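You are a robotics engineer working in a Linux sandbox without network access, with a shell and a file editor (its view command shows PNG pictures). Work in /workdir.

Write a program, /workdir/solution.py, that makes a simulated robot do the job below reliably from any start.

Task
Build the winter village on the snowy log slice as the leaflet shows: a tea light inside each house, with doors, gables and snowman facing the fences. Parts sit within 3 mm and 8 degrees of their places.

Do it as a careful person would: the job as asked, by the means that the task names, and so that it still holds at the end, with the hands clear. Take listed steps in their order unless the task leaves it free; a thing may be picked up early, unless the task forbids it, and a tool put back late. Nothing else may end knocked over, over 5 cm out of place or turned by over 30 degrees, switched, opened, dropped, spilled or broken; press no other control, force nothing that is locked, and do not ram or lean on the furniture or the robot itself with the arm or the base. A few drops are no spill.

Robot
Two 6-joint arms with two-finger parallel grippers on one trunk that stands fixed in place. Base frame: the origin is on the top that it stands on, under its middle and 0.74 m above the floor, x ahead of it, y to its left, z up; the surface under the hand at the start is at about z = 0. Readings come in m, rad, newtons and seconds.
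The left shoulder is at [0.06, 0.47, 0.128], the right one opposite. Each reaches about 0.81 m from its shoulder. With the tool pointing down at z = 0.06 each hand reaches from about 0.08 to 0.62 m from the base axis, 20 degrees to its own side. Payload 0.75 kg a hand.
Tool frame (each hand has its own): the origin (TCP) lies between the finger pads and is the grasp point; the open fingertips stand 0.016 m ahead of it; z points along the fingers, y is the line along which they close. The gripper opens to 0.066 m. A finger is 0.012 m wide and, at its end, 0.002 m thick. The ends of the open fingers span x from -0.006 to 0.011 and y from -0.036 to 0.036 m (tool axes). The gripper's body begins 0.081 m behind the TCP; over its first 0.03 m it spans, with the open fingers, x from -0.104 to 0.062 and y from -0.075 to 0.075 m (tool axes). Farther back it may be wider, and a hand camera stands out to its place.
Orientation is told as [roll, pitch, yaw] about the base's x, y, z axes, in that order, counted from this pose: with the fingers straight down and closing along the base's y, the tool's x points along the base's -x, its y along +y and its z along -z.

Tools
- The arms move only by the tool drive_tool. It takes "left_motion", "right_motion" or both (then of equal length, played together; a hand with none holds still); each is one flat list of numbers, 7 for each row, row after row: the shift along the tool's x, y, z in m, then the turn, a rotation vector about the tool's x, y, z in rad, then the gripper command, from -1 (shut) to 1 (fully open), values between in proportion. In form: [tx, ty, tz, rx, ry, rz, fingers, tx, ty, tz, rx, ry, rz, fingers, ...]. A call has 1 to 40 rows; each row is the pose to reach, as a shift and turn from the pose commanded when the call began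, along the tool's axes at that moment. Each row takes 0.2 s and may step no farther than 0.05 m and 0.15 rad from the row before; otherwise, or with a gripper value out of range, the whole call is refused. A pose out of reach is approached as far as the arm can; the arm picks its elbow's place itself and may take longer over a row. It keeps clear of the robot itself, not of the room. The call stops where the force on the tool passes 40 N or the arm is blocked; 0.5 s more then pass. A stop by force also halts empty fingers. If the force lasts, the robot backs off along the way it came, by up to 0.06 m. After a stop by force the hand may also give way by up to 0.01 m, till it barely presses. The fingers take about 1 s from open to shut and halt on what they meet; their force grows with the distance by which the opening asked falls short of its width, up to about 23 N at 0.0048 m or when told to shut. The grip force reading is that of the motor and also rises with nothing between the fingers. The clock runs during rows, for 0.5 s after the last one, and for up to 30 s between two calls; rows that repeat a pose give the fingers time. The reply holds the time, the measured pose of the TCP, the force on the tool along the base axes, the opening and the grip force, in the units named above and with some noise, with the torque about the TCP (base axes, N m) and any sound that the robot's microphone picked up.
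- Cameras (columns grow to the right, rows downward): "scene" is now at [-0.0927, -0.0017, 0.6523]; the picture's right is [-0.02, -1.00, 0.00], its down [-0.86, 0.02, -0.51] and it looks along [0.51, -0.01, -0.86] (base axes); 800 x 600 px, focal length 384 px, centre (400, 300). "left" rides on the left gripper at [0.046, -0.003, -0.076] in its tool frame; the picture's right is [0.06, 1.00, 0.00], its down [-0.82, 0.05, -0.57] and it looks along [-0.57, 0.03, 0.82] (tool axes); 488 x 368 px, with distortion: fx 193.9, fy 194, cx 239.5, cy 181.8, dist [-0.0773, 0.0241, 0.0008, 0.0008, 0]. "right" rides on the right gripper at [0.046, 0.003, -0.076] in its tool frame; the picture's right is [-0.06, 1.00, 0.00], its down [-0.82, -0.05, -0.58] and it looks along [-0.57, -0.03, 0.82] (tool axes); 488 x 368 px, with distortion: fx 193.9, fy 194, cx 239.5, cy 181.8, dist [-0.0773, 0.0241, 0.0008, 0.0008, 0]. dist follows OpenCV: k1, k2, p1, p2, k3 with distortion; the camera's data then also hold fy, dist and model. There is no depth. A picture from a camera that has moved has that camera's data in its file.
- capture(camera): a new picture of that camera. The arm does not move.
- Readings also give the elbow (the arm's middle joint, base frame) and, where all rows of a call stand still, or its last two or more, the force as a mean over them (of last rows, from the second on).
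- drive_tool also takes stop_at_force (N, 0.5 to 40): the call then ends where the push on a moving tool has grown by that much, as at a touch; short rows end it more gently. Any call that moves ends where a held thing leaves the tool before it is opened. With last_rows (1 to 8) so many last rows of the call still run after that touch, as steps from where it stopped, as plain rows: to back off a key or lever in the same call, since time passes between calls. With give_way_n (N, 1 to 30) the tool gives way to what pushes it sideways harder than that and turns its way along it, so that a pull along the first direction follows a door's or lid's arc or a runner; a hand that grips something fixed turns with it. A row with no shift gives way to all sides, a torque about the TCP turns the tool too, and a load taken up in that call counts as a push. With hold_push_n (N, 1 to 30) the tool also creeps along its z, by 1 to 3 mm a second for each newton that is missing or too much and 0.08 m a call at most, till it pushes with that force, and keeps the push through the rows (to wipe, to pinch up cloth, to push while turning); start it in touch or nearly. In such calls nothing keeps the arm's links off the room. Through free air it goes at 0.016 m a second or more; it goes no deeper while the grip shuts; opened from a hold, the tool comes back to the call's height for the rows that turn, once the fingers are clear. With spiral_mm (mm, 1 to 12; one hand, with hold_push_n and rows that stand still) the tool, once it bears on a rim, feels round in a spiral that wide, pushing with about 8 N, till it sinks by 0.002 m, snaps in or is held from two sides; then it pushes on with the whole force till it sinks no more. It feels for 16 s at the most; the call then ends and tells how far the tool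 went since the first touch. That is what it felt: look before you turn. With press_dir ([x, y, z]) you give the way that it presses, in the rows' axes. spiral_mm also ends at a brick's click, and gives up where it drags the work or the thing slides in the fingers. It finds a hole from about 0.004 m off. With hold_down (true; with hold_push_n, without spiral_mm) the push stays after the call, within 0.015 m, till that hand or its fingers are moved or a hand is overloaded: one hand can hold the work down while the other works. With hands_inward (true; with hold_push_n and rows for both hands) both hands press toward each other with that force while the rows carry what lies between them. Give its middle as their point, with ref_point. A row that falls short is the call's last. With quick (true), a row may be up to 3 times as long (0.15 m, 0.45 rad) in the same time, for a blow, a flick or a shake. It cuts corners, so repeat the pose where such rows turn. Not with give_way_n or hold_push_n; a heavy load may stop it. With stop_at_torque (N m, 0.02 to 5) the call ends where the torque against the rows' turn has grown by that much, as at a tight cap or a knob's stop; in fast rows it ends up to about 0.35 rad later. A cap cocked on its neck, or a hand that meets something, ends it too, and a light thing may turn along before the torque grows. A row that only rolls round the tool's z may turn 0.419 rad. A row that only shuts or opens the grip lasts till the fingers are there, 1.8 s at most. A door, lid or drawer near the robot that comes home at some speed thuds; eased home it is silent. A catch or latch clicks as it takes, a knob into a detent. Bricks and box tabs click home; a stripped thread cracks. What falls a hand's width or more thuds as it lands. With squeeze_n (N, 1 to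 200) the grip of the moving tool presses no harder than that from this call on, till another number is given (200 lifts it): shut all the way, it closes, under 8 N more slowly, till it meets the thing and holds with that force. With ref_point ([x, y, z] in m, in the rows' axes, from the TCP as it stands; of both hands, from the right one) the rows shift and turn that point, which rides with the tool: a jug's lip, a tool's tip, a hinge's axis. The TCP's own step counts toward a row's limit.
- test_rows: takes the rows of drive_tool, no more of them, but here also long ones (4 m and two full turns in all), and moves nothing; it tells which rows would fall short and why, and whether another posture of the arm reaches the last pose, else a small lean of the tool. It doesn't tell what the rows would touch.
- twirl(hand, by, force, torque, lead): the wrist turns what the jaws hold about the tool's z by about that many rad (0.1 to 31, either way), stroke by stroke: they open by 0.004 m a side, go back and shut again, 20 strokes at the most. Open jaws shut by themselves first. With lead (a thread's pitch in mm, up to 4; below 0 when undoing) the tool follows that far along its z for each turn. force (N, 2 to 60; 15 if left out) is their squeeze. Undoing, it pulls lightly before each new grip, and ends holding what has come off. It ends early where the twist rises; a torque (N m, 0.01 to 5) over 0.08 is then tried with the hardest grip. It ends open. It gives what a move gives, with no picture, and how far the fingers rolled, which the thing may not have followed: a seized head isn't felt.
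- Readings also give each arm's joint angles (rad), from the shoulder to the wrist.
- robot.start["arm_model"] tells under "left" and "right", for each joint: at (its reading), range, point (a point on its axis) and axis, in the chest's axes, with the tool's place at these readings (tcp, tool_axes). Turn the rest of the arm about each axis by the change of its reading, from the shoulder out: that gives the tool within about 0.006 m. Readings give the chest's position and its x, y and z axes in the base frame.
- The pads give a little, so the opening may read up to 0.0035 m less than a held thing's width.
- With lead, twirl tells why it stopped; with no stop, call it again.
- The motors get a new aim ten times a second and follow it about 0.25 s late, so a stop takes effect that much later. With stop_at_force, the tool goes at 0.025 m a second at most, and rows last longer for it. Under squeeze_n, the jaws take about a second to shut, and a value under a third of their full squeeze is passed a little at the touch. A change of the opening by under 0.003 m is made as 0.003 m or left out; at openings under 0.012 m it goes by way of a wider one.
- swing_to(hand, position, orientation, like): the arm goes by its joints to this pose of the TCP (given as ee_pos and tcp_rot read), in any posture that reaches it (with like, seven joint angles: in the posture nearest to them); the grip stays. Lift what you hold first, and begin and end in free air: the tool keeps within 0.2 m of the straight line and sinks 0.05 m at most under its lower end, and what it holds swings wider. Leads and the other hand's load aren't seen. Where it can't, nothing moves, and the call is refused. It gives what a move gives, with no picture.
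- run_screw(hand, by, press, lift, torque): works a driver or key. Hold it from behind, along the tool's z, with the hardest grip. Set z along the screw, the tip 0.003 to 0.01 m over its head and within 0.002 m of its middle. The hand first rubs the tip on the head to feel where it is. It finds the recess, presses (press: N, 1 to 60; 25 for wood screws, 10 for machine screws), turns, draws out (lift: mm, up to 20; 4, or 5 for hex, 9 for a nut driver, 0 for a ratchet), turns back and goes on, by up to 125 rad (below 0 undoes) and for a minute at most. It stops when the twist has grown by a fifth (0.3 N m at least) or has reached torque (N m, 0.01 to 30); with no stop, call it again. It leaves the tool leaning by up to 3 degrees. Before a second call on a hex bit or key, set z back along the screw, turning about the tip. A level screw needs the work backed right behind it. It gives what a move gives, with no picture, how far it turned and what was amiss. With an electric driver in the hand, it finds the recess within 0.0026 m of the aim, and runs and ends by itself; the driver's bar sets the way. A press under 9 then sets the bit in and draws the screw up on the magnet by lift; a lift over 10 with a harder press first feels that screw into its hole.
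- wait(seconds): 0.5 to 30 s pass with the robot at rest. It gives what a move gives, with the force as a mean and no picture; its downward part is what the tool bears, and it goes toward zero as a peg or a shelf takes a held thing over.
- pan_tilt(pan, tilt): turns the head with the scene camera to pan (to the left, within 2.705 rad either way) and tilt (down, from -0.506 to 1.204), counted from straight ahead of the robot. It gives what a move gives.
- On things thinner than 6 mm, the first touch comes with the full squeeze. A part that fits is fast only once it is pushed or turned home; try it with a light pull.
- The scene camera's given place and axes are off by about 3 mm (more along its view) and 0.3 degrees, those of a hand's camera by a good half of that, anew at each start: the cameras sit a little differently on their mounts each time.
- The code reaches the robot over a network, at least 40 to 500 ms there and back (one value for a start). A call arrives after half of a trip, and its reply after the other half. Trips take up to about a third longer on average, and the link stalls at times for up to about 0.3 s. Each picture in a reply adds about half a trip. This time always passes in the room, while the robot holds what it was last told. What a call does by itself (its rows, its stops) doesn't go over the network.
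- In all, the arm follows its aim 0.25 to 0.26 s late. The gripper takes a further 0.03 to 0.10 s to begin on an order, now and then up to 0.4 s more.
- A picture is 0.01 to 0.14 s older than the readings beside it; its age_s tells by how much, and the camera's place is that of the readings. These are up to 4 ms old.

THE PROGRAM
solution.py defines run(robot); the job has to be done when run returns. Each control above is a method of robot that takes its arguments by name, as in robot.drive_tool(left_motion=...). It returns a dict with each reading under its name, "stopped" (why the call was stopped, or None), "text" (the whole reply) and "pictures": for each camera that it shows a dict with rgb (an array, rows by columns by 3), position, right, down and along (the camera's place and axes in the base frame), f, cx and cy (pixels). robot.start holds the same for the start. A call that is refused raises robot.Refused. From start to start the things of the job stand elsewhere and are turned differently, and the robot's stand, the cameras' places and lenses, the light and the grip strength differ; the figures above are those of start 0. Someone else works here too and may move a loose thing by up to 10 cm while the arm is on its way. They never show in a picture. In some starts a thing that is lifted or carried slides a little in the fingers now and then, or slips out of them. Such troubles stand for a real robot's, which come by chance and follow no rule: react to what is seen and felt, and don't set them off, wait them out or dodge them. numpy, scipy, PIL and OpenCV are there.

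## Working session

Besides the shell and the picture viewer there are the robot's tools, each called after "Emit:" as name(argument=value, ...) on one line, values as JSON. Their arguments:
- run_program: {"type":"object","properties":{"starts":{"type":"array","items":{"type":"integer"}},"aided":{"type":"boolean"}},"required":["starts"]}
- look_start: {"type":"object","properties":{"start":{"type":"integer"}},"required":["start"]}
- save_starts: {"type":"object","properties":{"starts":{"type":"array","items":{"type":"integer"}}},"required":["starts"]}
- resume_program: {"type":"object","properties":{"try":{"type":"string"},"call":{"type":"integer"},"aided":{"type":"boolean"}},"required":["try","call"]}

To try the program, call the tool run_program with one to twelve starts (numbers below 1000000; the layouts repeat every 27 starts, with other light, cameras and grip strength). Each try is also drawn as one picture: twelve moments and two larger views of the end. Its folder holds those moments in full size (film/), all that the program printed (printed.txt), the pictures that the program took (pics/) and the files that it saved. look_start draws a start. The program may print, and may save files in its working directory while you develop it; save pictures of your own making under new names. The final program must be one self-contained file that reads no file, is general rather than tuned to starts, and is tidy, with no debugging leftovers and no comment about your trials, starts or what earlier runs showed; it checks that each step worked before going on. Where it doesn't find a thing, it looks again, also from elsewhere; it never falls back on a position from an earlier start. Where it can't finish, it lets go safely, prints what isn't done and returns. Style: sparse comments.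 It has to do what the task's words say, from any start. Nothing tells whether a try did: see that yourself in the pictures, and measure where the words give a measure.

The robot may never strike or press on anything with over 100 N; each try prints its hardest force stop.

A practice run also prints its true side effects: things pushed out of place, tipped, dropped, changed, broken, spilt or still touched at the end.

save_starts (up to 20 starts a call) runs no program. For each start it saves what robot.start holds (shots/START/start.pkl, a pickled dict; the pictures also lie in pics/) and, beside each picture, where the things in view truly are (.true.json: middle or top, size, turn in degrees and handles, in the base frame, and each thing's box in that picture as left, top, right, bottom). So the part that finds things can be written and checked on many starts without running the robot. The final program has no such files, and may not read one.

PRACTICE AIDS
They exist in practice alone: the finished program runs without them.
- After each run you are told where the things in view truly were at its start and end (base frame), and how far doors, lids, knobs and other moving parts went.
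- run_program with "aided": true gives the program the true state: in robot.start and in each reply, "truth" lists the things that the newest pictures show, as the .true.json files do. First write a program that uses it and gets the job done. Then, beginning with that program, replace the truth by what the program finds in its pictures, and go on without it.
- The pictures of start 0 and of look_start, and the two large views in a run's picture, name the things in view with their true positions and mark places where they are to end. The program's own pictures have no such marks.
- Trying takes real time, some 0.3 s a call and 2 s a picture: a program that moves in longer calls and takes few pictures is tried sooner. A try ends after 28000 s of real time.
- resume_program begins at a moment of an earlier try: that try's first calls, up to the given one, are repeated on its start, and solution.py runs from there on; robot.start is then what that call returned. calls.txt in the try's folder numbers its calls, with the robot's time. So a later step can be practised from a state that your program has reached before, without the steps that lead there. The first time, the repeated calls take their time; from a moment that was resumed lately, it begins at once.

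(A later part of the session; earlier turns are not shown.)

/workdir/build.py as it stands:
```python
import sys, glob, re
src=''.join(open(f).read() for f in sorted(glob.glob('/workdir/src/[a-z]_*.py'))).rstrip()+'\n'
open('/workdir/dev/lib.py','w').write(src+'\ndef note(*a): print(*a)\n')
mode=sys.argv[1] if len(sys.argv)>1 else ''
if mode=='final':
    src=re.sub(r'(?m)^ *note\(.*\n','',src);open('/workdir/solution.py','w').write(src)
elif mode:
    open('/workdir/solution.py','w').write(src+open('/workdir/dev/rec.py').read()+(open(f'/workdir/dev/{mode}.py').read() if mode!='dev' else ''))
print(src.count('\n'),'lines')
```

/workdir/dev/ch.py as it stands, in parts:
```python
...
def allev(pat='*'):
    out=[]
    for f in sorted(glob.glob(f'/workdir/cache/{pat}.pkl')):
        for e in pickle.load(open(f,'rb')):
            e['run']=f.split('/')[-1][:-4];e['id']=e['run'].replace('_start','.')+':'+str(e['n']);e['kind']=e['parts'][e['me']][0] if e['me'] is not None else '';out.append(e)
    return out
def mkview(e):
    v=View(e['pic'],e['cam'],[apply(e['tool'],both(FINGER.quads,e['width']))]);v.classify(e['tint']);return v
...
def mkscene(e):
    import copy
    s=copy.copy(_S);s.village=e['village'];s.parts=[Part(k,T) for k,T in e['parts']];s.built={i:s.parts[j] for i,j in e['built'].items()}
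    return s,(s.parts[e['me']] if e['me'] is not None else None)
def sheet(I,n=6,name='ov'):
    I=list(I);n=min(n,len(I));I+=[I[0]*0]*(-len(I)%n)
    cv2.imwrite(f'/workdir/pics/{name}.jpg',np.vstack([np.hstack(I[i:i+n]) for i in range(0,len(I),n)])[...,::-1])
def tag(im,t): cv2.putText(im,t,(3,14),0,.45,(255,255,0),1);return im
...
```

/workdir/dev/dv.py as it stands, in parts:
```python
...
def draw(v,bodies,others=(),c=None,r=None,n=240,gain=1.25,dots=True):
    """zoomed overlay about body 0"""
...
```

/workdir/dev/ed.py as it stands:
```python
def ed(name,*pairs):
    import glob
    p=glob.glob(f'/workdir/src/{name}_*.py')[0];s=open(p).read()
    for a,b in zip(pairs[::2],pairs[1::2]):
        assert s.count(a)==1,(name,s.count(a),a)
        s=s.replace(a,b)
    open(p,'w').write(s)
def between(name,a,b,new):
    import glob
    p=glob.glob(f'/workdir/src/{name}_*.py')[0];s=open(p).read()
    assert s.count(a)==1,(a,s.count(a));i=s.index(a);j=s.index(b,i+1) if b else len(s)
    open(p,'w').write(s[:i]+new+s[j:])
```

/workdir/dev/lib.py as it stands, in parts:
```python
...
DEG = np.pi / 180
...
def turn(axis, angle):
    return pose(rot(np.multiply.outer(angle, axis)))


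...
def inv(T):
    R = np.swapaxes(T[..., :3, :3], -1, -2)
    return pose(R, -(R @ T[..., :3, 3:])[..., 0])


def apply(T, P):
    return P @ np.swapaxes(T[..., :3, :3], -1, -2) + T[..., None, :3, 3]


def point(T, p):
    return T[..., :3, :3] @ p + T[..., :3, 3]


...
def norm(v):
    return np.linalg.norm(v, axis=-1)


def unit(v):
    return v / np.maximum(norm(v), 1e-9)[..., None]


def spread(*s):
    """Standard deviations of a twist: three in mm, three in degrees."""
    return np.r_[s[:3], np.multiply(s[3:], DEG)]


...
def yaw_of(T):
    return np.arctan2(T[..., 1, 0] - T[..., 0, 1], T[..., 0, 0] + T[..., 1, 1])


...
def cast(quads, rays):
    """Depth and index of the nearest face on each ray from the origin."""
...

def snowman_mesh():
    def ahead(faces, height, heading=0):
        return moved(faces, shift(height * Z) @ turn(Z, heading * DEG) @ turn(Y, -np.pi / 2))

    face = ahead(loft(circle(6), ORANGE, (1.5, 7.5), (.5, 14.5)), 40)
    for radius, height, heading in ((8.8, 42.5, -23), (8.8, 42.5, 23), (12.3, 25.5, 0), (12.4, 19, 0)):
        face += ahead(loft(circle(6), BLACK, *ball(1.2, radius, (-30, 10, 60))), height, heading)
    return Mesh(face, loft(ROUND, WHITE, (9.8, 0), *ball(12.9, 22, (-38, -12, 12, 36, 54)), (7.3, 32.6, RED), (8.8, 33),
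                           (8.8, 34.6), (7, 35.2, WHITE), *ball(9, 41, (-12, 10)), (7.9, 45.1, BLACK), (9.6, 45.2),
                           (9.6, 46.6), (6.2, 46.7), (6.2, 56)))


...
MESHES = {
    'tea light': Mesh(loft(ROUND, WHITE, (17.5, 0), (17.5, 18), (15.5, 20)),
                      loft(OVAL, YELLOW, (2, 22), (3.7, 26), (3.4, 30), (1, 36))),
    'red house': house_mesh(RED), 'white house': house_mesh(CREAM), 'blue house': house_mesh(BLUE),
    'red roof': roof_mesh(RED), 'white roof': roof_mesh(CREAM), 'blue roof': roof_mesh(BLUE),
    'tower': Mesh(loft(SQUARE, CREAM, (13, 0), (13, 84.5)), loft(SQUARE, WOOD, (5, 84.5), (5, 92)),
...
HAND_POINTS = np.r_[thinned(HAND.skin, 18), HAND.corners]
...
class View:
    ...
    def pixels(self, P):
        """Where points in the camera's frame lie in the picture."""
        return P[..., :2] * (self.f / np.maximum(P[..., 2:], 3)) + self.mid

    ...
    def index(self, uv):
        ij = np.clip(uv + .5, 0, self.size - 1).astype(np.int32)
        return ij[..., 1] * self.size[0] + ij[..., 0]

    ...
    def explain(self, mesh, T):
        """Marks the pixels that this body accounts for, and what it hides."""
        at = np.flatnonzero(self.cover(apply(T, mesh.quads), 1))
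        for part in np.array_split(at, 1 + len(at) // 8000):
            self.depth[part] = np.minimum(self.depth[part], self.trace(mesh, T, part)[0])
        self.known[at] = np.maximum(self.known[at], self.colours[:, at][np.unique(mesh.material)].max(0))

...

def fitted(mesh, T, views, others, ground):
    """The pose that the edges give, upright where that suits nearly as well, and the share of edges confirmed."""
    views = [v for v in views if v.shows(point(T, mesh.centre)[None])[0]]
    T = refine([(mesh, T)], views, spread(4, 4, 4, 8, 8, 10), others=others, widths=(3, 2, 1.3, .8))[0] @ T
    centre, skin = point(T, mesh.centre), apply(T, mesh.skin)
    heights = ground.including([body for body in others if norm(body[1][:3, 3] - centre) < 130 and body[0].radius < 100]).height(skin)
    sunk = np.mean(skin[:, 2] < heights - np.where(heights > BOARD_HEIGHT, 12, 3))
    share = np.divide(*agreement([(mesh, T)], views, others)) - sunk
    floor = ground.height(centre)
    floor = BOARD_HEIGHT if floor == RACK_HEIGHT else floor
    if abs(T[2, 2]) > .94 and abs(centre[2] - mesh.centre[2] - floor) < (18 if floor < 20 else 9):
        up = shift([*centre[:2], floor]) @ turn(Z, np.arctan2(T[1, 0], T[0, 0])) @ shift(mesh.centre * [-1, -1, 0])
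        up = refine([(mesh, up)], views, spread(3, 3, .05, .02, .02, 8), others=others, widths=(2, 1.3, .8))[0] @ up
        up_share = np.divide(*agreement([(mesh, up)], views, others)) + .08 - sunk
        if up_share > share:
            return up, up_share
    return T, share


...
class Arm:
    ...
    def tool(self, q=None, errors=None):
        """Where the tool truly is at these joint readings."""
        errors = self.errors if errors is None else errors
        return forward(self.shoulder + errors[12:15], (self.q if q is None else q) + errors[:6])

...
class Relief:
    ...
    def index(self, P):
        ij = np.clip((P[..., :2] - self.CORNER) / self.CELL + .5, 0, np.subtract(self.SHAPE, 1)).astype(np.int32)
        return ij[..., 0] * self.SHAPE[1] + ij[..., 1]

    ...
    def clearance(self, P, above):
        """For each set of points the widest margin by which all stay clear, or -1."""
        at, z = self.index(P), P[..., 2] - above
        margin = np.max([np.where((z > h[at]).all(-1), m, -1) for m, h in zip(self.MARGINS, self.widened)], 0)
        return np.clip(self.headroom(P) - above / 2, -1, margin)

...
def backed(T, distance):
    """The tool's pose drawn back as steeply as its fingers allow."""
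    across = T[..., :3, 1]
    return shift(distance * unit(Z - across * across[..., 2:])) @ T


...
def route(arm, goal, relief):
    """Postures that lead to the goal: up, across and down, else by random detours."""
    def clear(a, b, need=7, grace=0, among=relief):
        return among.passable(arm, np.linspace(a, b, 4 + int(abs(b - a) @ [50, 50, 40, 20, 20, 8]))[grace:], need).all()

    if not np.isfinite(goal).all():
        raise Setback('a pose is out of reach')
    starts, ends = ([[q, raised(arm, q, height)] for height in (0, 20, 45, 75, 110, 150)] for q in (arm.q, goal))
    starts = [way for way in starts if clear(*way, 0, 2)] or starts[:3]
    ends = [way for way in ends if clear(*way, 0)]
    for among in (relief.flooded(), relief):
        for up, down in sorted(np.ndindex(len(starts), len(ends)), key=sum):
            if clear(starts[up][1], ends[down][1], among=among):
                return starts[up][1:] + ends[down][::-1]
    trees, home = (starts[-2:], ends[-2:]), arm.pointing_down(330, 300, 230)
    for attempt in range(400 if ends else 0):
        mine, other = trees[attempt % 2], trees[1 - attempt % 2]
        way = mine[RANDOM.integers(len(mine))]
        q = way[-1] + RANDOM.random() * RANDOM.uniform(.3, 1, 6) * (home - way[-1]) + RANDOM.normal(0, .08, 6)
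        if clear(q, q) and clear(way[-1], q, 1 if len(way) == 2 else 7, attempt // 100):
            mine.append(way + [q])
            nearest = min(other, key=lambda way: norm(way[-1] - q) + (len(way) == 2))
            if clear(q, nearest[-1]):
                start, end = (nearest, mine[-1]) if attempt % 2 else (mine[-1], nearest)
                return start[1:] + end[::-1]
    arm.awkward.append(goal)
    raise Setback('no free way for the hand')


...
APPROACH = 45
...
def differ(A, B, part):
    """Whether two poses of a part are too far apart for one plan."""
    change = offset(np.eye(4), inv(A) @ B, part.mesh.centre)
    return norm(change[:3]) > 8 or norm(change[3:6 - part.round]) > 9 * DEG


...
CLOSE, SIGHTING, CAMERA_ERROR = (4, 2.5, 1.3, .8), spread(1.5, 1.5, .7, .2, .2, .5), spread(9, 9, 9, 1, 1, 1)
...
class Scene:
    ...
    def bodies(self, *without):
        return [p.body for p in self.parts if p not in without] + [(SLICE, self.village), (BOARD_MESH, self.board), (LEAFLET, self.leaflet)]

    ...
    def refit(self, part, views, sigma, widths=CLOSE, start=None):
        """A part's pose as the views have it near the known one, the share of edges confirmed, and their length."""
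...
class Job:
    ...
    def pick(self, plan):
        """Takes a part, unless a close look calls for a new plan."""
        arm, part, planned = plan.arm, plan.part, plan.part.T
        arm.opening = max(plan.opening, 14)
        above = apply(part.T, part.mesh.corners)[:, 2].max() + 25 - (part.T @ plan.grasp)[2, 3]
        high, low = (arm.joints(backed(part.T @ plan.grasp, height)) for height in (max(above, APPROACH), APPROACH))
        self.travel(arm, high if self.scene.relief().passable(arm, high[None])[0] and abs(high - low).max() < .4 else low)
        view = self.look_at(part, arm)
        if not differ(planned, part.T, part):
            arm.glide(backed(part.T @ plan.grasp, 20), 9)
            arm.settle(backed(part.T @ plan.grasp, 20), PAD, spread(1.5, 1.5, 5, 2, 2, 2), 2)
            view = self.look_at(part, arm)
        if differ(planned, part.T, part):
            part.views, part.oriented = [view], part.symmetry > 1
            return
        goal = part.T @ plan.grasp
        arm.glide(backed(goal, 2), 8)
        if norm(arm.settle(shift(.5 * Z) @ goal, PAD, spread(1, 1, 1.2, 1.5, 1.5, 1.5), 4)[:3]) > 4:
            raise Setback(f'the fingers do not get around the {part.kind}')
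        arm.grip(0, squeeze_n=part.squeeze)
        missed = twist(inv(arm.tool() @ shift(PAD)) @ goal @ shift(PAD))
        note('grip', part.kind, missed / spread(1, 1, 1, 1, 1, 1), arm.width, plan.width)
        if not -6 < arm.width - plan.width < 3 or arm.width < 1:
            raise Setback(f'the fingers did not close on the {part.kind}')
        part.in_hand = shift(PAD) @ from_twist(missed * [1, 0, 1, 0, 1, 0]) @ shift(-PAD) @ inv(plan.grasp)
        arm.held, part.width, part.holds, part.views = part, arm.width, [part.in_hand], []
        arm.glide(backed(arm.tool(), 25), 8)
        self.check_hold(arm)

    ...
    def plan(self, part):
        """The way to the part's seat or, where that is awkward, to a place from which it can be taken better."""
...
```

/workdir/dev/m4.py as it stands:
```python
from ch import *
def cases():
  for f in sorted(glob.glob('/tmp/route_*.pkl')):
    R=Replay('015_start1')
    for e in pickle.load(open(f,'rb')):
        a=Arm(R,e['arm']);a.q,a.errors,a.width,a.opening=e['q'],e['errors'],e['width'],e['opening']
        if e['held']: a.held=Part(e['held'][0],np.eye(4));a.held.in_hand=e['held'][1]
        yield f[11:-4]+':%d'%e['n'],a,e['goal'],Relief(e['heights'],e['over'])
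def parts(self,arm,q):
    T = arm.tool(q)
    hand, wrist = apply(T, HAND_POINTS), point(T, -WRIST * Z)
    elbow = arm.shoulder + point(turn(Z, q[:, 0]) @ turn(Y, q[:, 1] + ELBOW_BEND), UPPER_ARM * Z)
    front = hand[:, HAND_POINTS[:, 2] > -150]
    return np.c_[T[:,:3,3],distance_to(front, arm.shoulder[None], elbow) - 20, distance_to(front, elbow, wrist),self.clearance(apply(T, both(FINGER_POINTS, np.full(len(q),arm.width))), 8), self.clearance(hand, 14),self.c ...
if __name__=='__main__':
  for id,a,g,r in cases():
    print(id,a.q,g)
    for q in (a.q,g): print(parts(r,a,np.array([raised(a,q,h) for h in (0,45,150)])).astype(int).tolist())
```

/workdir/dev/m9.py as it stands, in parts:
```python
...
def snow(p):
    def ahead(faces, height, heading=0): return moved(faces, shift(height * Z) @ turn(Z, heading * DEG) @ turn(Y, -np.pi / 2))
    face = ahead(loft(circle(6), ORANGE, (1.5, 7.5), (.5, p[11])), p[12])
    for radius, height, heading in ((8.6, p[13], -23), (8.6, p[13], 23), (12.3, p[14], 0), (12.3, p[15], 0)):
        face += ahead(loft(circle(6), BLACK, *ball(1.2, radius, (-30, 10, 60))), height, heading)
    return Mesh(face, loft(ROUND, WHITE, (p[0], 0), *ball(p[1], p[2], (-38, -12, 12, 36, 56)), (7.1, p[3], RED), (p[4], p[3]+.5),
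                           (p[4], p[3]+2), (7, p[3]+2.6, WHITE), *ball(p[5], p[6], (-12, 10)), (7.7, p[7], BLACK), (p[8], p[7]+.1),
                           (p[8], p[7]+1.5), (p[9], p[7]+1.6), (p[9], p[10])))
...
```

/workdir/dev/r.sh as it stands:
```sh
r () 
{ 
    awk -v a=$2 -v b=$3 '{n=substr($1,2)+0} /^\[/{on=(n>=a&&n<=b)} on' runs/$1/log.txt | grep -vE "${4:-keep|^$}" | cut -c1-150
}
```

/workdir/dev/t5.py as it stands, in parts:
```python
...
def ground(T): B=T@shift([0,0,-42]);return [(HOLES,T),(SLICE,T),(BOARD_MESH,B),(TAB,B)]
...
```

View /workdir/runs/024_start116/film.png

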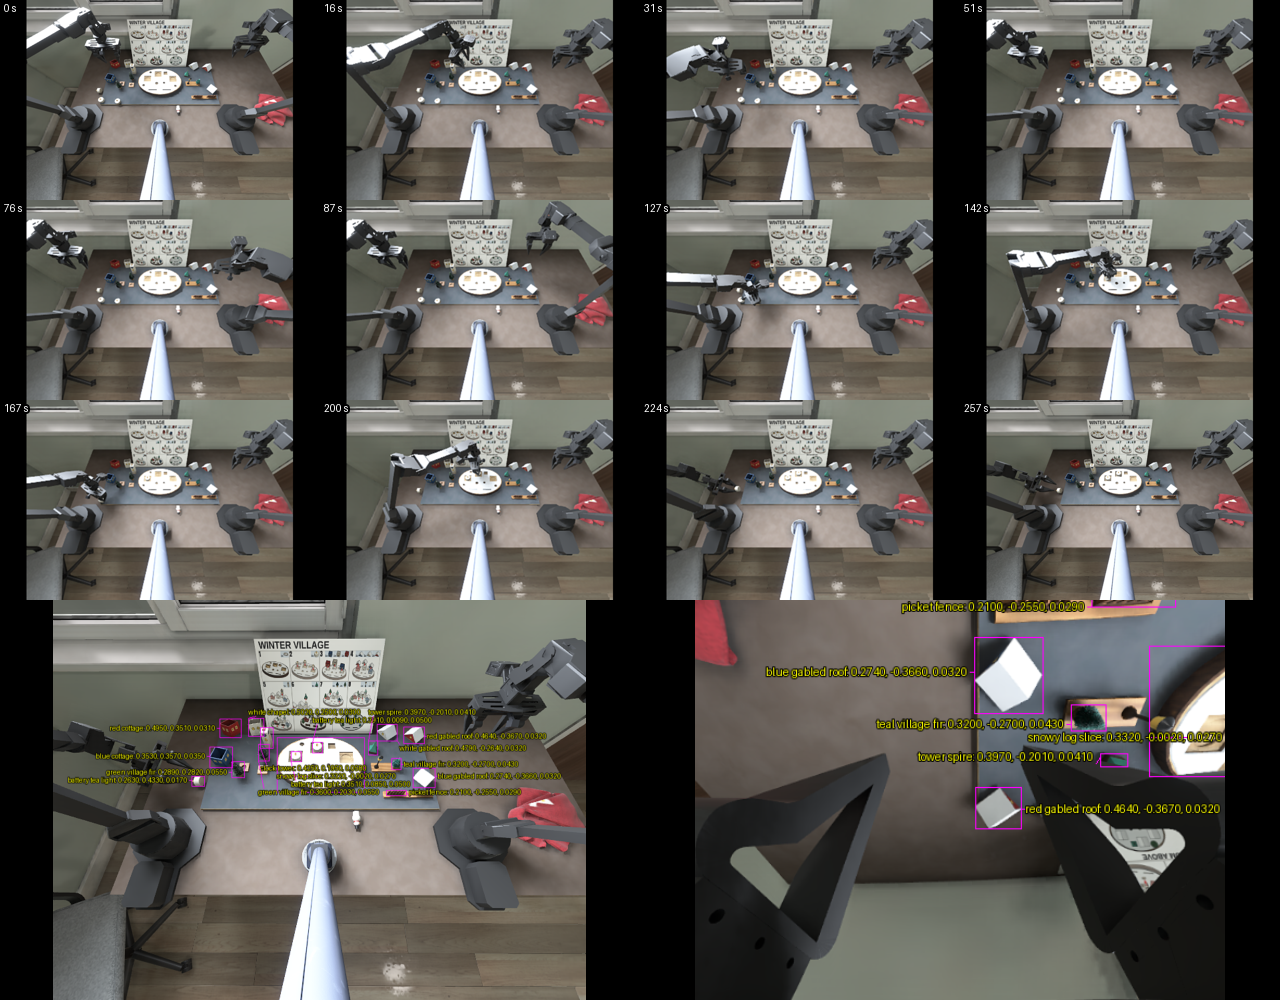

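```bash
cd /workdir && cat > /tmp/e.py <<'E'
from ed import *
ed('e','attempt // 100','attempt // 25')
ed('h','''        if differ(planned, part.T, part):
            part.views, part.oriented = [view], part.symmetry > 1
            return
        goal = part.T @ plan.grasp
''','''        goal = part.T @ plan.grasp
        if differ(planned, part.T, part) or self.scene.ground.clearance(apply(backed(goal, APPROACH), HAND_POINTS), 5) < 3:
            part.views, part.oriented = [view], part.symmetry > 1
            return
''')
E
dev/py /tmp/e.py; python build.py > /dev/null; cat > /tmp/t.py <<'E'
from m4 import *
for id,a,g,r in cases():
    t=time.time()
    try: w=route(a,g,r);print(id,[a.tool(q)[:3,3].round().tolist() for q in w],round(time.time()-t,1))
    except Setback as e: print(id,e)
E
dev/py /tmp/t.py; source dev/r.sh; r 024_start116 47 88 'keep|SEATED|found|score|look'; cat /tmp/cache.out
```

```text
022_start96:95 no free way for the hand
024_start116:100 [[263.0, 444.0, 92.0], [169.0, 318.0, 84.0], [304.0, 257.0, 186.0], [332.0, 291.0, 198.0], [376.0, 310.0, 230.0], [417.0, 206.0, 190.0], [419.0, 193.0, 256.0], [372.0, 130.0, 331.0], [349.0, -89.0, 240.0], [349.0, -89.0, 90.0]] 2.9
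024_start116:101 [[263.0, 444.0, 93.0], [204.0, 422.0, 58.0], [326.0, 372.0, 216.0], [352.0, 384.0, 288.0], [360.0, 380.0, 271.0], [415.0, 361.0, 295.0], [364.0, 420.0, 276.0], [327.0, 411.0, 251.0], [300.0, 430.0, 330.0], [300.0, 430.0, 220.0]] 2.2
024_start116:102 [[263.0, 444.0, 93.0], [249.0, 404.0, 101.0], [361.0, 359.0, 264.0], [377.0, 344.0, 251.0], [344.0, 318.0, 266.0], [314.0, 414.0, 276.0], [300.0, 430.0, 330.0], [300.0, 430.0, 220.0]] 2.1
024_start116:103 [[263.0, 444.0, 68.0], [196.0, 317.0, 128.0], [299.0, 337.0, 256.0], [344.0, 343.0, 288.0], [322.0, 372.0, 238.0], [341.0, 400.0, 324.0], [300.0, 430.0, 370.0], [300.0, 430.0, 220.0]] 1.0
024_start116:104 [[263.0, 444.0, 68.0], [277.0, 424.0, 66.0], [305.0, 323.0, 205.0], [298.0, 334.0, 170.0], [255.0, 321.0, 174.0], [256.0, 262.0, 201.0], [249.0, 218.0, 181.0], [126.0, 141.0, 164.0], [126.0, 141.0, 54.0]] 1.0
024_start116:108 [[264.0, 443.0, 114.0], [192.0, 345.0, 93.0], [287.0, 392.0, 178.0], [326.0, 368.0, 185.0], [330.0, 334.0, 246.0], [339.0, 342.0, 278.0], [338.0, 407.0, 289.0], [354.0, 439.0, 326.0], [336.0, 421.0, 333.0], [300.0, 430.0, 330.0], [300.0, 430.0, 220.0]] 0.8
024_start116:108 [[263.0, 443.0, 89.0], [240.0, 395.0, 81.0], [299.0, 368.0, 228.0], [308.0, 332.0, 255.0], [273.0, 367.0, 215.0], [285.0, 402.0, 262.0], [255.0, 419.0, 338.0], [300.0, 430.0, 330.0], [300.0, 430.0, 220.0]] 0.7
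[47] hold tea light [0.2 0.1 -0.5 0.1 -0.7 -0.1] 0.70 [1.1 0.0 -1.4 -0.1 -2.8 -0.7] 0.73 new
[47] PLAN 0 tea light 1.51 True left 34.70 48.70 <178.0 277.5 64.6 yaw -59.2 tilt 1.2> <350.6 85.7 60.4 yaw -45.1 tilt 1.4>
[49] hold tea light [0.2 0.2 0.1 0.2 -0.5 -0.1] 0.77 [0.0 0.2 0.4 0.2 -0.6 -0.1] 0.77 new
[49] village [328.0 0.1 42.6 0.0 0.1 -0.0] 0.89
[50] settle [0.2 0.2 -1.3 -0.2 -0.1 -0.1] [0.0 2.4 0.0 0.0 0.0 0.0] [-1.9 17.4 8.2 2.8 -7.5 -1.7]
[51] hold tea light [0.2 0.2 0.0 0.2 -0.6 -0.1] 0.68 [0.7 0.1 -0.4 0.2 -2.1 -0.1] 0.70 same
[51] village [328.6 -0.0 42.8 0.1 0.1 -0.0] 0.89
[51] settle [1.4 -0.7 -0.3 -0.6 -0.5 -0.1] [0.0 0.0 0.0 3.1 -6.5 0.0] [-1.9 17.4 8.2 2.8 -7.5 -1.7]
[52] settle [1.8 -0.8 -0.3 -0.6 -0.5 -0.1] [0.0 0.0 0.0 4.4 -7.7 0.0] [-1.4 16.1 3.0 5.0 -7.4 -1.2]
[53] settle [-0.4 1.3 0.2 -0.1 -0.0 0.0] [0.0 0.0 0.0 0.0 5.7 0.0] [-1.6 14.9 3.9 4.7 -1.7 -2.6]
[54] settle [0.2 0.1 -0.0 -0.4 -0.1 0.2] [0.0 0.0 0.0 0.0 0.0 0.0] [-1.1 15.5 3.3 0.5 4.7 -3.3]
[55] lower 2 3.47 3.15 1.80 False [348.0 88.5]
[56] lower 1 6.44 4.76 4.60 False [348.0 88.4]
[57] lower 1 9.41 4.67 7.30 True [348.6 87.9]
[59] hold tea light [0.1 0.0 -0.1 0.1 -0.4 0.0] 0.51 [0.5 -0.1 -0.6 0.5 -2.6 -0.3] 0.53 same
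[59] village [328.3 0.3 42.8 0.2 0.2 -0.1] 0.87
[59] PECK tea light 0 [0.2 0.1 -0.0 -0.4 -0.1 0.2] [348.4 88.4] 4 [0.3 -0.3 -0.6 0.8 0.3 -0.2]
[63] village [328.2 0.3 42.1 -0.0 0.1 0.0] 0.91
[63] PLAN 1 tea light 3.48 True left 57.00 49.00 <191.5 389.7 41.5 yaw -25.4 tilt 7.5> <388.3 16.7 61.5 yaw 90.0 tilt 7.5>
[66] settle [1.1 -1.2 0.8 -0.2 -0.5 0.3] [-3.1 -15.0 0.0 0.0 0.0 -9.3] [-3.8 8.6 4.7 2.7 -6.6 -6.0]
[67] settle [0.8 -0.7 -0.2 -0.2 0.2 0.3] [0.0 0.0 0.0 0.0 -4.9 0.0] [-0.6 -12.8 3.3 -2.0 -3.0 -1.2]
[69] settle [1.4 -0.9 -1.9 -0.4 -0.0 0.1] [0.0 9.7 0.0 0.0 -12.7 0.0] [4.0 12.9 4.2 -5.6 -8.1 0.0]
[70] settle [0.9 -1.0 0.2 -0.4 -0.2 -0.1] [-2.3 0.0 0.0 0.0 -6.0 0.0] [-0.9 10.8 2.9 -1.8 -6.7 -0.6]
[71] settle [-0.2 -0.2 1.0 -0.0 -0.1 -0.0] [0.0 -3.7 0.0 0.0 0.0 0.0] [-4.0 7.3 2.7 2.7 -3.2 -6.0]
[72] grip tea light [0.2 0.1 -0.4 -0.0 -0.1 0.0] 33.70 35
[74] hold tea light [0.3 0.1 -0.4 0.1 -0.7 -0.0] 0.60 [1.0 0.1 -1.3 -0.1 -1.9 -0.3] 0.62 new
[74] PLAN 1 tea light 2.34 True left 34.70 48.70 <190.5 390.1 64.6 yaw -25.4 tilt 8.0> <388.4 17.1 60.5 yaw 90.0 tilt 8.3>
[76] hold tea light [0.1 0.2 0.0 -0.2 -0.2 -0.1] 0.63 [0.9 0.1 -0.4 -0.1 -2.6 -0.6] 0.63 new
[76] village [328.4 0.3 42.6 0.0 0.2 -0.1] 0.88
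[77] settle [0.2 -1.7 1.0 -0.2 0.1 -0.1] [0.0 0.0 0.0 -4.4 -6.0 0.0] [-2.5 22.4 1.3 1.2 -0.7 3.3]
[78] settle [-0.2 0.3 1.0 0.3 -0.0 -0.0] [0.0 0.0 0.0 0.0 0.0 0.0] [-2.9 18.8 4.2 -1.4 -4.8 -0.6]
[79] hold tea light [0.2 0.1 -0.5 -0.1 -0.5 -0.0] 0.66 [0.9 0.0 -1.3 -0.1 -1.9 -0.5] 0.67 same
[79] village [328.3 0.8 42.8 0.0 0.2 -0.2] 0.81
[79] settle [-0.0 0.2 0.0 -0.3 -0.2 -0.0] [0.0 0.0 0.0 0.0 0.0 0.0] [-2.9 18.8 4.2 -1.4 -4.8 -0.6]
[80] lower 2 4.50 4.54 0.20 False [387.6 12.8]
[81] lower 1 8.50 4.05 3.40 True [388.3 12.0]
[82] lower 11 8.50 4.32 3.20 False [389.2 11.3]
[83] lower 2 12.50 4.33 7.60 True [389.3 11.3]
[84] lower 11 12.50 4.79 8.60 True [390.6 9.5]
[86] hold tea light [-0.2 0.1 -0.6 0.0 -1.2 -0.0] 0.73 [0.8 -0.0 -1.6 0.1 -3.5 -1.2] 0.74 same
[86] village [329.6 -1.2 43.4 0.0 0.2 -0.6] 0.84
[86] PECK tea light 0 [-0.0 0.2 0.0 -0.3 -0.2 -0.0] [389.7 9.5] 4 [0.5 0.2 -0.8 0.9 0.1 0.7]
024_start134 174 611 611
024_start131 194 658 658
```

```bash
sleep 570; cat /tmp/cache.out
```

```text
024_start134 174 611 611
024_start131 194 658 658
024_start116 33 108 108
024_start119 208 738 738
024_start114 186 656 656
024_start110 191 664 664
024_start109 225 744 744
024_start108 227 754 754
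023_start122 175 586 586
023_start107 221 742 742
023_start106 204 659 659
023_start105 249 851 851
023_start104 188 636 636
023_start102 175 617 617
023_start103 277 820 820
023_start101 170 611 611
022_start99 177 627 627
022_start98 181 666 666
022_start97 173 620 620
022_start96 188 643 643
Traceback (most recent call last):
  File "/workdir/dev/cache.py", line 18, in <module>
    try: P._main(R)
         ~~~~~~~^^^
  File "/workdir/runs/022_start95/prog.py", line 1908, in run
    job.work()
    ~~~~~~~~^^
  File "/workdir/runs/022_start95/prog.py", line 1891, in work
    self.advance(index)
    ~~~~~~~~~~~~^^^^^^^
  File "/workdir/runs/022_start95/prog.py", line 1842, in advance
    self.insert(plan, index)
    ~~~~~~~~~~~^^^^^^^^^^^^^
  File "/workdir/runs/022_start95/prog.py", line 1780, in insert
    self.sight(self.check_hold(arm), index)
               ~~~~~~~~~~~~~~~^^^^^
  File "/workdir/runs/022_start95/prog.py", line 1678, in check_hold
    share = self.scene.fit_hold(part, view, tool, expected)
  File "/workdir/runs/022_start95/prog.py", line 1440, in fit_hold
    unchanged = any(view.resembles(last, apply(taken, part.mesh.solid)) for last in part.views)
  File "/workdir/runs/022_start95/prog.py", line 1440, in <genexpr>
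    unchanged = any(view.resembles(last, apply(taken, part.mesh.solid)) for last in part.views)
                    ~~~~~~~~~~~~~~^^^^^^^^^^^^^^^^^^^^^^^^^^^^^^^^^^^^^
  File "/workdir/runs/022_start95/prog.py", line 397, in resembles
    return self.detail[at] @ other.detail[at] > .45 * norm(self.detail[at]) * norm(other.detail[at])
                             ~~~~~~~~~~~~^^^^
IndexError: boolean index did not match indexed array along axis 0; size of axis is 600 but size of corresponding boolean axis is 368
```

```bash
sleep 500; cat /tmp/cache.out | wc -l
```

```text
50
```

```bash
cd /workdir && cat > dev/sn1.py <<'E'
from ch import *
import os
out=[]
for f in sorted(glob.glob('/workdir/cache/02[1234]_*.pkl')+glob.glob('/workdir/cache/019_*.pkl')):
    run=os.path.basename(f)[:-4];E=allev(run)
    sn=lambda e:next((T for k,T in e['parts'] if k=='snowman'),None)
    for i,e in enumerate(E[:-1]):
        if e['kind']=='snowman' and e['who'][0] in('look_at','insert'):
            T=sn(E[i+1])
            if T is None: continue
            if E[i+1]['who'][0]=='check_hold' or norm(T[:3,3]-sn(e)[:3,3])>10: T=sn(e)
            G=T
            for g in E[i+1:]:
                if sn(g) is None or norm(sn(g)[:3,3]-T[:3,3])>10 or g['kind']=='snowman' and g['who'][0]=='check_hold': break
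                G=sn(g)
            e['T'],e['G']=T,G;out.append(e)
pickle.dump(out,open('/workdir/cache/snow.pk','wb'));print(len(out),sum(e['T'][2,2]>.7 for e in out))
E
dev/py sn1.py; cat > dev/sn2.py <<'E'
from ch import *
lib.note=lambda *a:None
E=[e for e in pickle.load(open('/workdir/cache/snow.pk','rb')) if e['T'][2,2]>.7]
for e in E:
    s,p=mkscene(e);v=mkview(e);p.T=e['T'];p.oriented=False
    p.T=s.refit(p,[v],spread(1,1,.4,.3,.3,.1))[0]
    for b in s.bodies(p)[:-3]: v.explain(*b)
    g=yaw_of(e['G'])
    if e['run']=='024_start119': g=(213 if e['n']<620 else 166)*DEG
    e['T']=p.T@turn(Z,g-yaw_of(p.T));e['depth']=v.depth
pickle.dump(E,open('/workdir/cache/snow2.pk','wb'))
E
dev/py sn2.py; cat > dev/sn3.py <<'E'
from ch import *
E=pickle.load(open('/workdir/cache/snow2.pk','rb'));I=[]
for e in E:
    v=mkview(e);d=unit(point(inv(e['T']),v.T[:3,3]))
    if d[0]<-.25 and e['who'][1]=='inspect': I.append(tag(draw(v,[(MESHES['snowman'],e['T'])],n=160,gain=1.,dots=False,r=26),e['id']))
print(len(I));sheet(I[-60:],10)
E
dev/py sn3.py
```

```text
271 245
70
```

View /workdir/pics/ov.jpg

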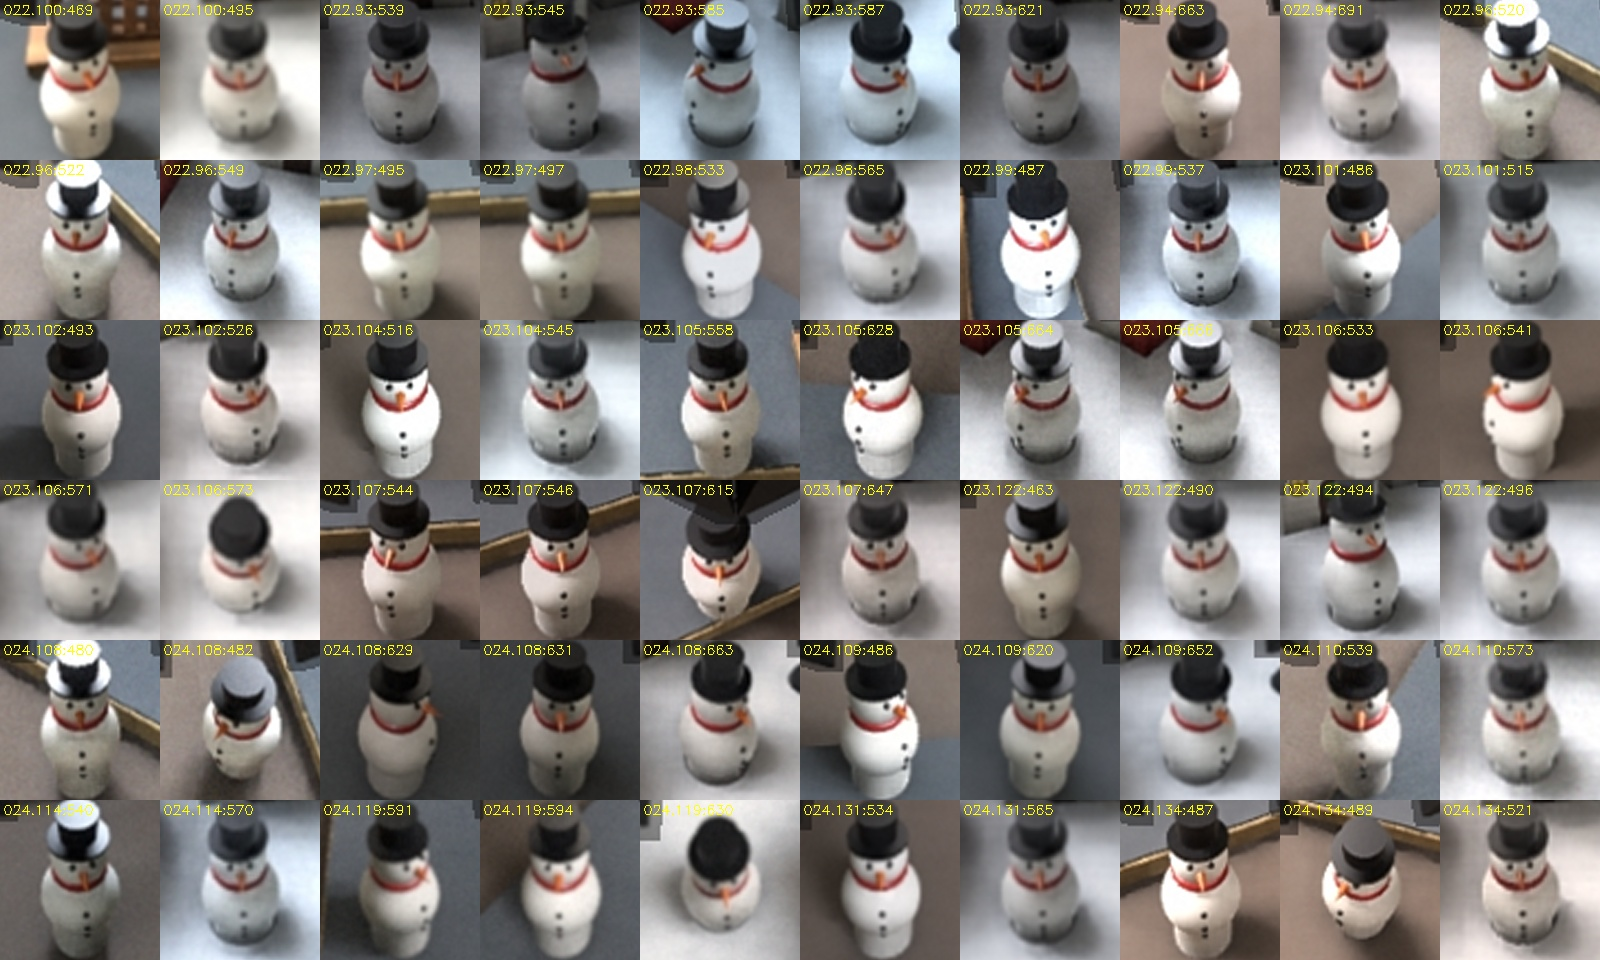

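```bash
cd /workdir && cat > /tmp/e.py <<'E'
from ed import *
ed('b','''def snowman_mesh():
''','''# Distance from the snowman's axis, height and heading of its eyes and buttons, and of two points in its nose.
COAL, CARROT = ((8.8, 42.5, -23), (8.8, 42.5, 23), (12.3, 25.5, 0), (12.4, 19, 0)), ((10, 40, 0), (12.5, 40, 0))


def snowman_mesh():
''','in ((8.8, 42.5, -23), (8.8, 42.5, 23), (12.3, 25.5, 0), (12.4, 19, 0)):','in COAL:')
ed('c','''def fitted(mesh''','''def face_marks(mesh, T, views):
    """For each turn of the snowman, a count of the marks that stand out beside them, less those that should and don't."""
    marks = np.concatenate([point(turn(Z, (heading + np.array([-17, 0, 17])) * DEG), [-radius, 0, height])
                            for radius, height, heading in COAL + CARROT])
    telling, total = np.repeat([(-10, 0, 0), (14, 0, -14)], (len(COAL), len(CARROT)), 0)[:, None], 0
    for view in views:
        C = inv(view.T) @ T
        P = apply(C, marks)
        light = np.log(cv2.remap(view.grey, np.float32(view.pixels(P)), None, cv2.INTER_LINEAR) + 20)
        left, mid, right = np.moveaxis((light.reshape(len(T), -1, 3, 3) * telling).sum(-1), -1, 0)
        P = P[:, 1::3].reshape(-1, 3)
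        front = cast(apply(C[0], mesh.quads[mesh.material != ORANGE]), P / P[:, 2:])[0]
        seen = (np.minimum(front, view.depth[view.index(view.pixels(P))]) > P[:, 2] - 1.5) * np.minimum(1, .7 * view.f / P[:, 2])
        total += (seen.reshape(mid.shape) * (np.tanh(np.maximum(mid - np.maximum(left, right), 0)) - .25)).sum(1)
    return total


def fitted(mesh''')
E
dev/py /tmp/e.py; python build.py >/dev/null; cat > dev/sn4.py <<'E'
from ch import *
E=pickle.load(open('/workdir/cache/snow2.pk','rb'));A=np.arange(-180,180,2.);m=MESHES['snowman'];R=[]
for e in E:
    v=mkview(e);v.depth=e['depth'];d=point(inv(e['T']),v.T[:3,3])
    sc=face_marks(m,e['T']@turn(Z,A*DEG),[v]);near=abs(A)<=12;far=abs(A)>=30
    R.append((unit(d)[0],norm(d),sc[near].max(),A[near][sc[near].argmax()],sc[far].max(),A[far][sc[far].argmax()],e['who'][1]=='inspect'))
R=np.array(R);F=(R[:,0]<-.25)
print('frontal inspect true',np.sort(R[F&(R[:,6]>0),2]).round(1)[:12],'margin',np.sort((R[:,2]-R[:,4])[F&(R[:,6]>0)]).round(1)[:12])
print('frontal other true',np.sort(R[F&(R[:,6]==0),2]).round(1)[:22])
print('false',np.sort(R[:,4]).round(1)[-12:]);G=R[:,2]>2;print('yaw err',R[G,3].mean(),R[G,3].std(),np.percentile(abs(R[G,3]),[50,90,100]))
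for e,r in zip(E,R):
    if '119' in e['id'] or r[4]>1.2 or r[0]<-.25 and r[6] and r[2]<2: print(e['id'],e['who'][1],r.round(1))
E
dev/py sn4.py
```

```text
frontal inspect true [3.  3.3 3.3 3.4 3.5 3.5 3.5 3.6 3.6 3.6 3.6 3.6] margin [2.6 2.9 3.  3.  3.  3.  3.  3.  3.  3.1 3.1 3.1]
frontal other true [3.  3.5 3.5 4.  4.  4.4 4.4 4.4 4.5 4.5 4.5 4.5 4.5 4.5 4.5 4.5 4.5 4.5 4.5 4.5 4.5 4.5]
false [1.4 1.4 1.5 1.6 1.6 1.6 1.7 1.7 1.8 1.8 2.  2.1]
yaw err -0.023121387283236993 2.0056387483127005 [2. 4. 6.]
019.23:624 advance [ -0.4 149.5   4.4   2.    1.2  52.    0. ]
019.6:579 set_down [ -0.6 116.4   3.    4.    2.1 -42.    0. ]
019.6:581 inspect [ -0.6 172.5   4.5   2.    1.6  42.    1. ]
019.6:614 advance [ -0.4 153.3   4.5   0.    1.4 -36.    0. ]
019.9:593 advance [ -0.4 146.9   4.5  -2.    1.3  50.    0. ]
022.100:473 pick [ -0.4 136.6   4.5   0.    1.6  96.    0. ]
022.100:493 advance [ -0.4 154.6   4.5   0.    2.   50.    0. ]
022.94:668 pick [ -0.4 135.3   4.5   0.    1.3 -38.    0. ]
022.94:689 advance [ -0.4 152.4   4.5   0.    1.6  48.    0. ]
022.96:522 inspect [ -0.6 170.9   4.5   0.    1.3  46.    1. ]
022.97:495 inspect [  -0.6  172.7    4.4    2.     1.3 -102.     1. ]
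022.97:497 inspect [  -0.6  172.7    4.3    2.     1.3 -102.     1. ]
022.98:561 advance [ -0.4 151.1   4.5   0.    1.2 -48.    0. ]
022.99:485 inspect [  0.6 170.3   0.  -12.    1.7 -92.    1. ]
023.101:486 inspect [ -0.6 169.2   4.5  -2.    1.2 -38.    1. ]
023.102:522 advance [ -0.4 152.    4.5   0.    1.8  42.    0. ]
023.104:543 advance [ -0.4 151.4   4.5   0.    1.4 -38.    0. ]
023.122:488 advance [ -0.4 149.4   4.5   2.    1.3  52.    0. ]
024.108:480 inspect [ -0.6 172.6   4.5   0.    1.4  50.    1. ]
024.108:487 pick [ -0.4 136.6   4.5   0.    1.5  78.    0. ]
024.108:633 inspect [   0.5  171.3    0.   -12.     1.4 -100.     1. ]
024.109:490 pick [ -0.4 157.7   4.5  -2.    1.2  48.    0. ]
024.109:492 pick [ -0.5 134.8   4.    2.    1.3  48.    0. ]
024.114:540 inspect [ -0.6 172.    4.5   2.    1.4  40.    1. ]
024.114:542 pick [ -0.3 160.7   4.5   0.    1.3  40.    0. ]
024.114:544 pick [ -0.4 133.5   4.5   0.    1.7  48.    0. ]
024.119:587 set_down [   0.2  115.     1.2   -4.     0.3 -180.     0. ]
024.119:589 inspect [  0.5 171.4   0.  -12.    0.  -66.    1. ]
024.119:591 inspect [ -0.5 167.9   3.4  -2.    0.3 -48.    1. ]
024.119:594 inspect [ -0.5 172.    4.5   0.    0.5 -44.    1. ]
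024.119:596 pick [  0.3 158.7   0.  -12.    0.  -88.    0. ]
024.119:598 pick [  0.4 134.6   0.  -12.    0.1 158.    0. ]
024.119:626 advance [   0.3  157.4    0.   -12.     0.4 -142.     0. ]
024.119:628 inspect [   0.4  166.5    0.    -4.     0.9 -112.     1. ]
024.119:630 inspect [ -0.3 174.7   4.5   2.    0.4 -42.    1. ]
024.119:632 inspect [ -0.  165.7   2.2   0.    0.  -68.    1. ]
024.119:634 inspect [  0.3 151.1   0.6  -4.    0.7 136.    1. ]
024.119:636 inspect [   0.5  153.1    0.   -12.     0.2 -178.     1. ]
024.134:493 pick [  -0.4  134.2    4.5    2.     1.3 -106.     0. ]
024.134:515 advance [ -0.4 155.2   4.5   2.    1.8  40.    0. ]
```

```bash
cd /workdir && cat > dev/sn5.py <<'E'
from ch import *
E=pickle.load(open('/workdir/cache/snow2.pk','rb'));A=np.arange(-14,15,2.);m=MESHES['snowman'];R=[];K=[]
for e in E:
    v=mkview(e);v.depth=e['depth'];d=point(inv(e['T']),v.T[:3,3])
    if unit(d)[0]>-.25: continue
    s,p=mkscene(e);p.oriented=True;o=np.random.uniform(-5,5);p.T=e['T']@turn(Z,o*DEG)
    T=s.refit(p,[v],SIGHTING,())[0];a=yaw_of(inv(e['T'])@T)/DEG
    sc=face_marks(m,p.T@turn(Z,A*DEG),[v]);w=np.exp(2*(sc-sc.max()));b=o+w@A/w.sum()
    R.append((a,b,(a+b)/2));K.append((e['run'],tuple(e['G'][:2,3].round())))
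    if '119' in e['id'] or abs(a-b)>3.5: print(e['id'],e['who'][1],unit(d).round(1),round(a,1),round(b,1))
R=np.array(R);D=[]
for k in set(K):
    i=[j for j,x in enumerate(K) if x==k]
    if len(i)>1: D+=list((R[i]-R[i].mean(0))*np.sqrt(len(i)/(len(i)-1)))
print(R.mean(0),R.std(0),np.std(D,0),abs(np.array(D)).max(0))
E
dev/py sn5.py
```

```text
023.106:541 inspect [-0.3 -0.5  0.8] 1.5 -2.7
024.108:663 inspect [-0.4  0.4  0.8] 0.3 -3.4
024.119:591 inspect [-0.5  0.3  0.8] 1.6 0.0
024.119:594 inspect [-0.5 -0.1  0.8] 1.1 1.1
024.119:630 inspect [-0.3  0.   0.9] 1.9 1.4
[0.28 0.24 0.26] [0.99 1.55 1.16] [0.76 1.28 0.91] [5.85 8.36 7.1 ]
```

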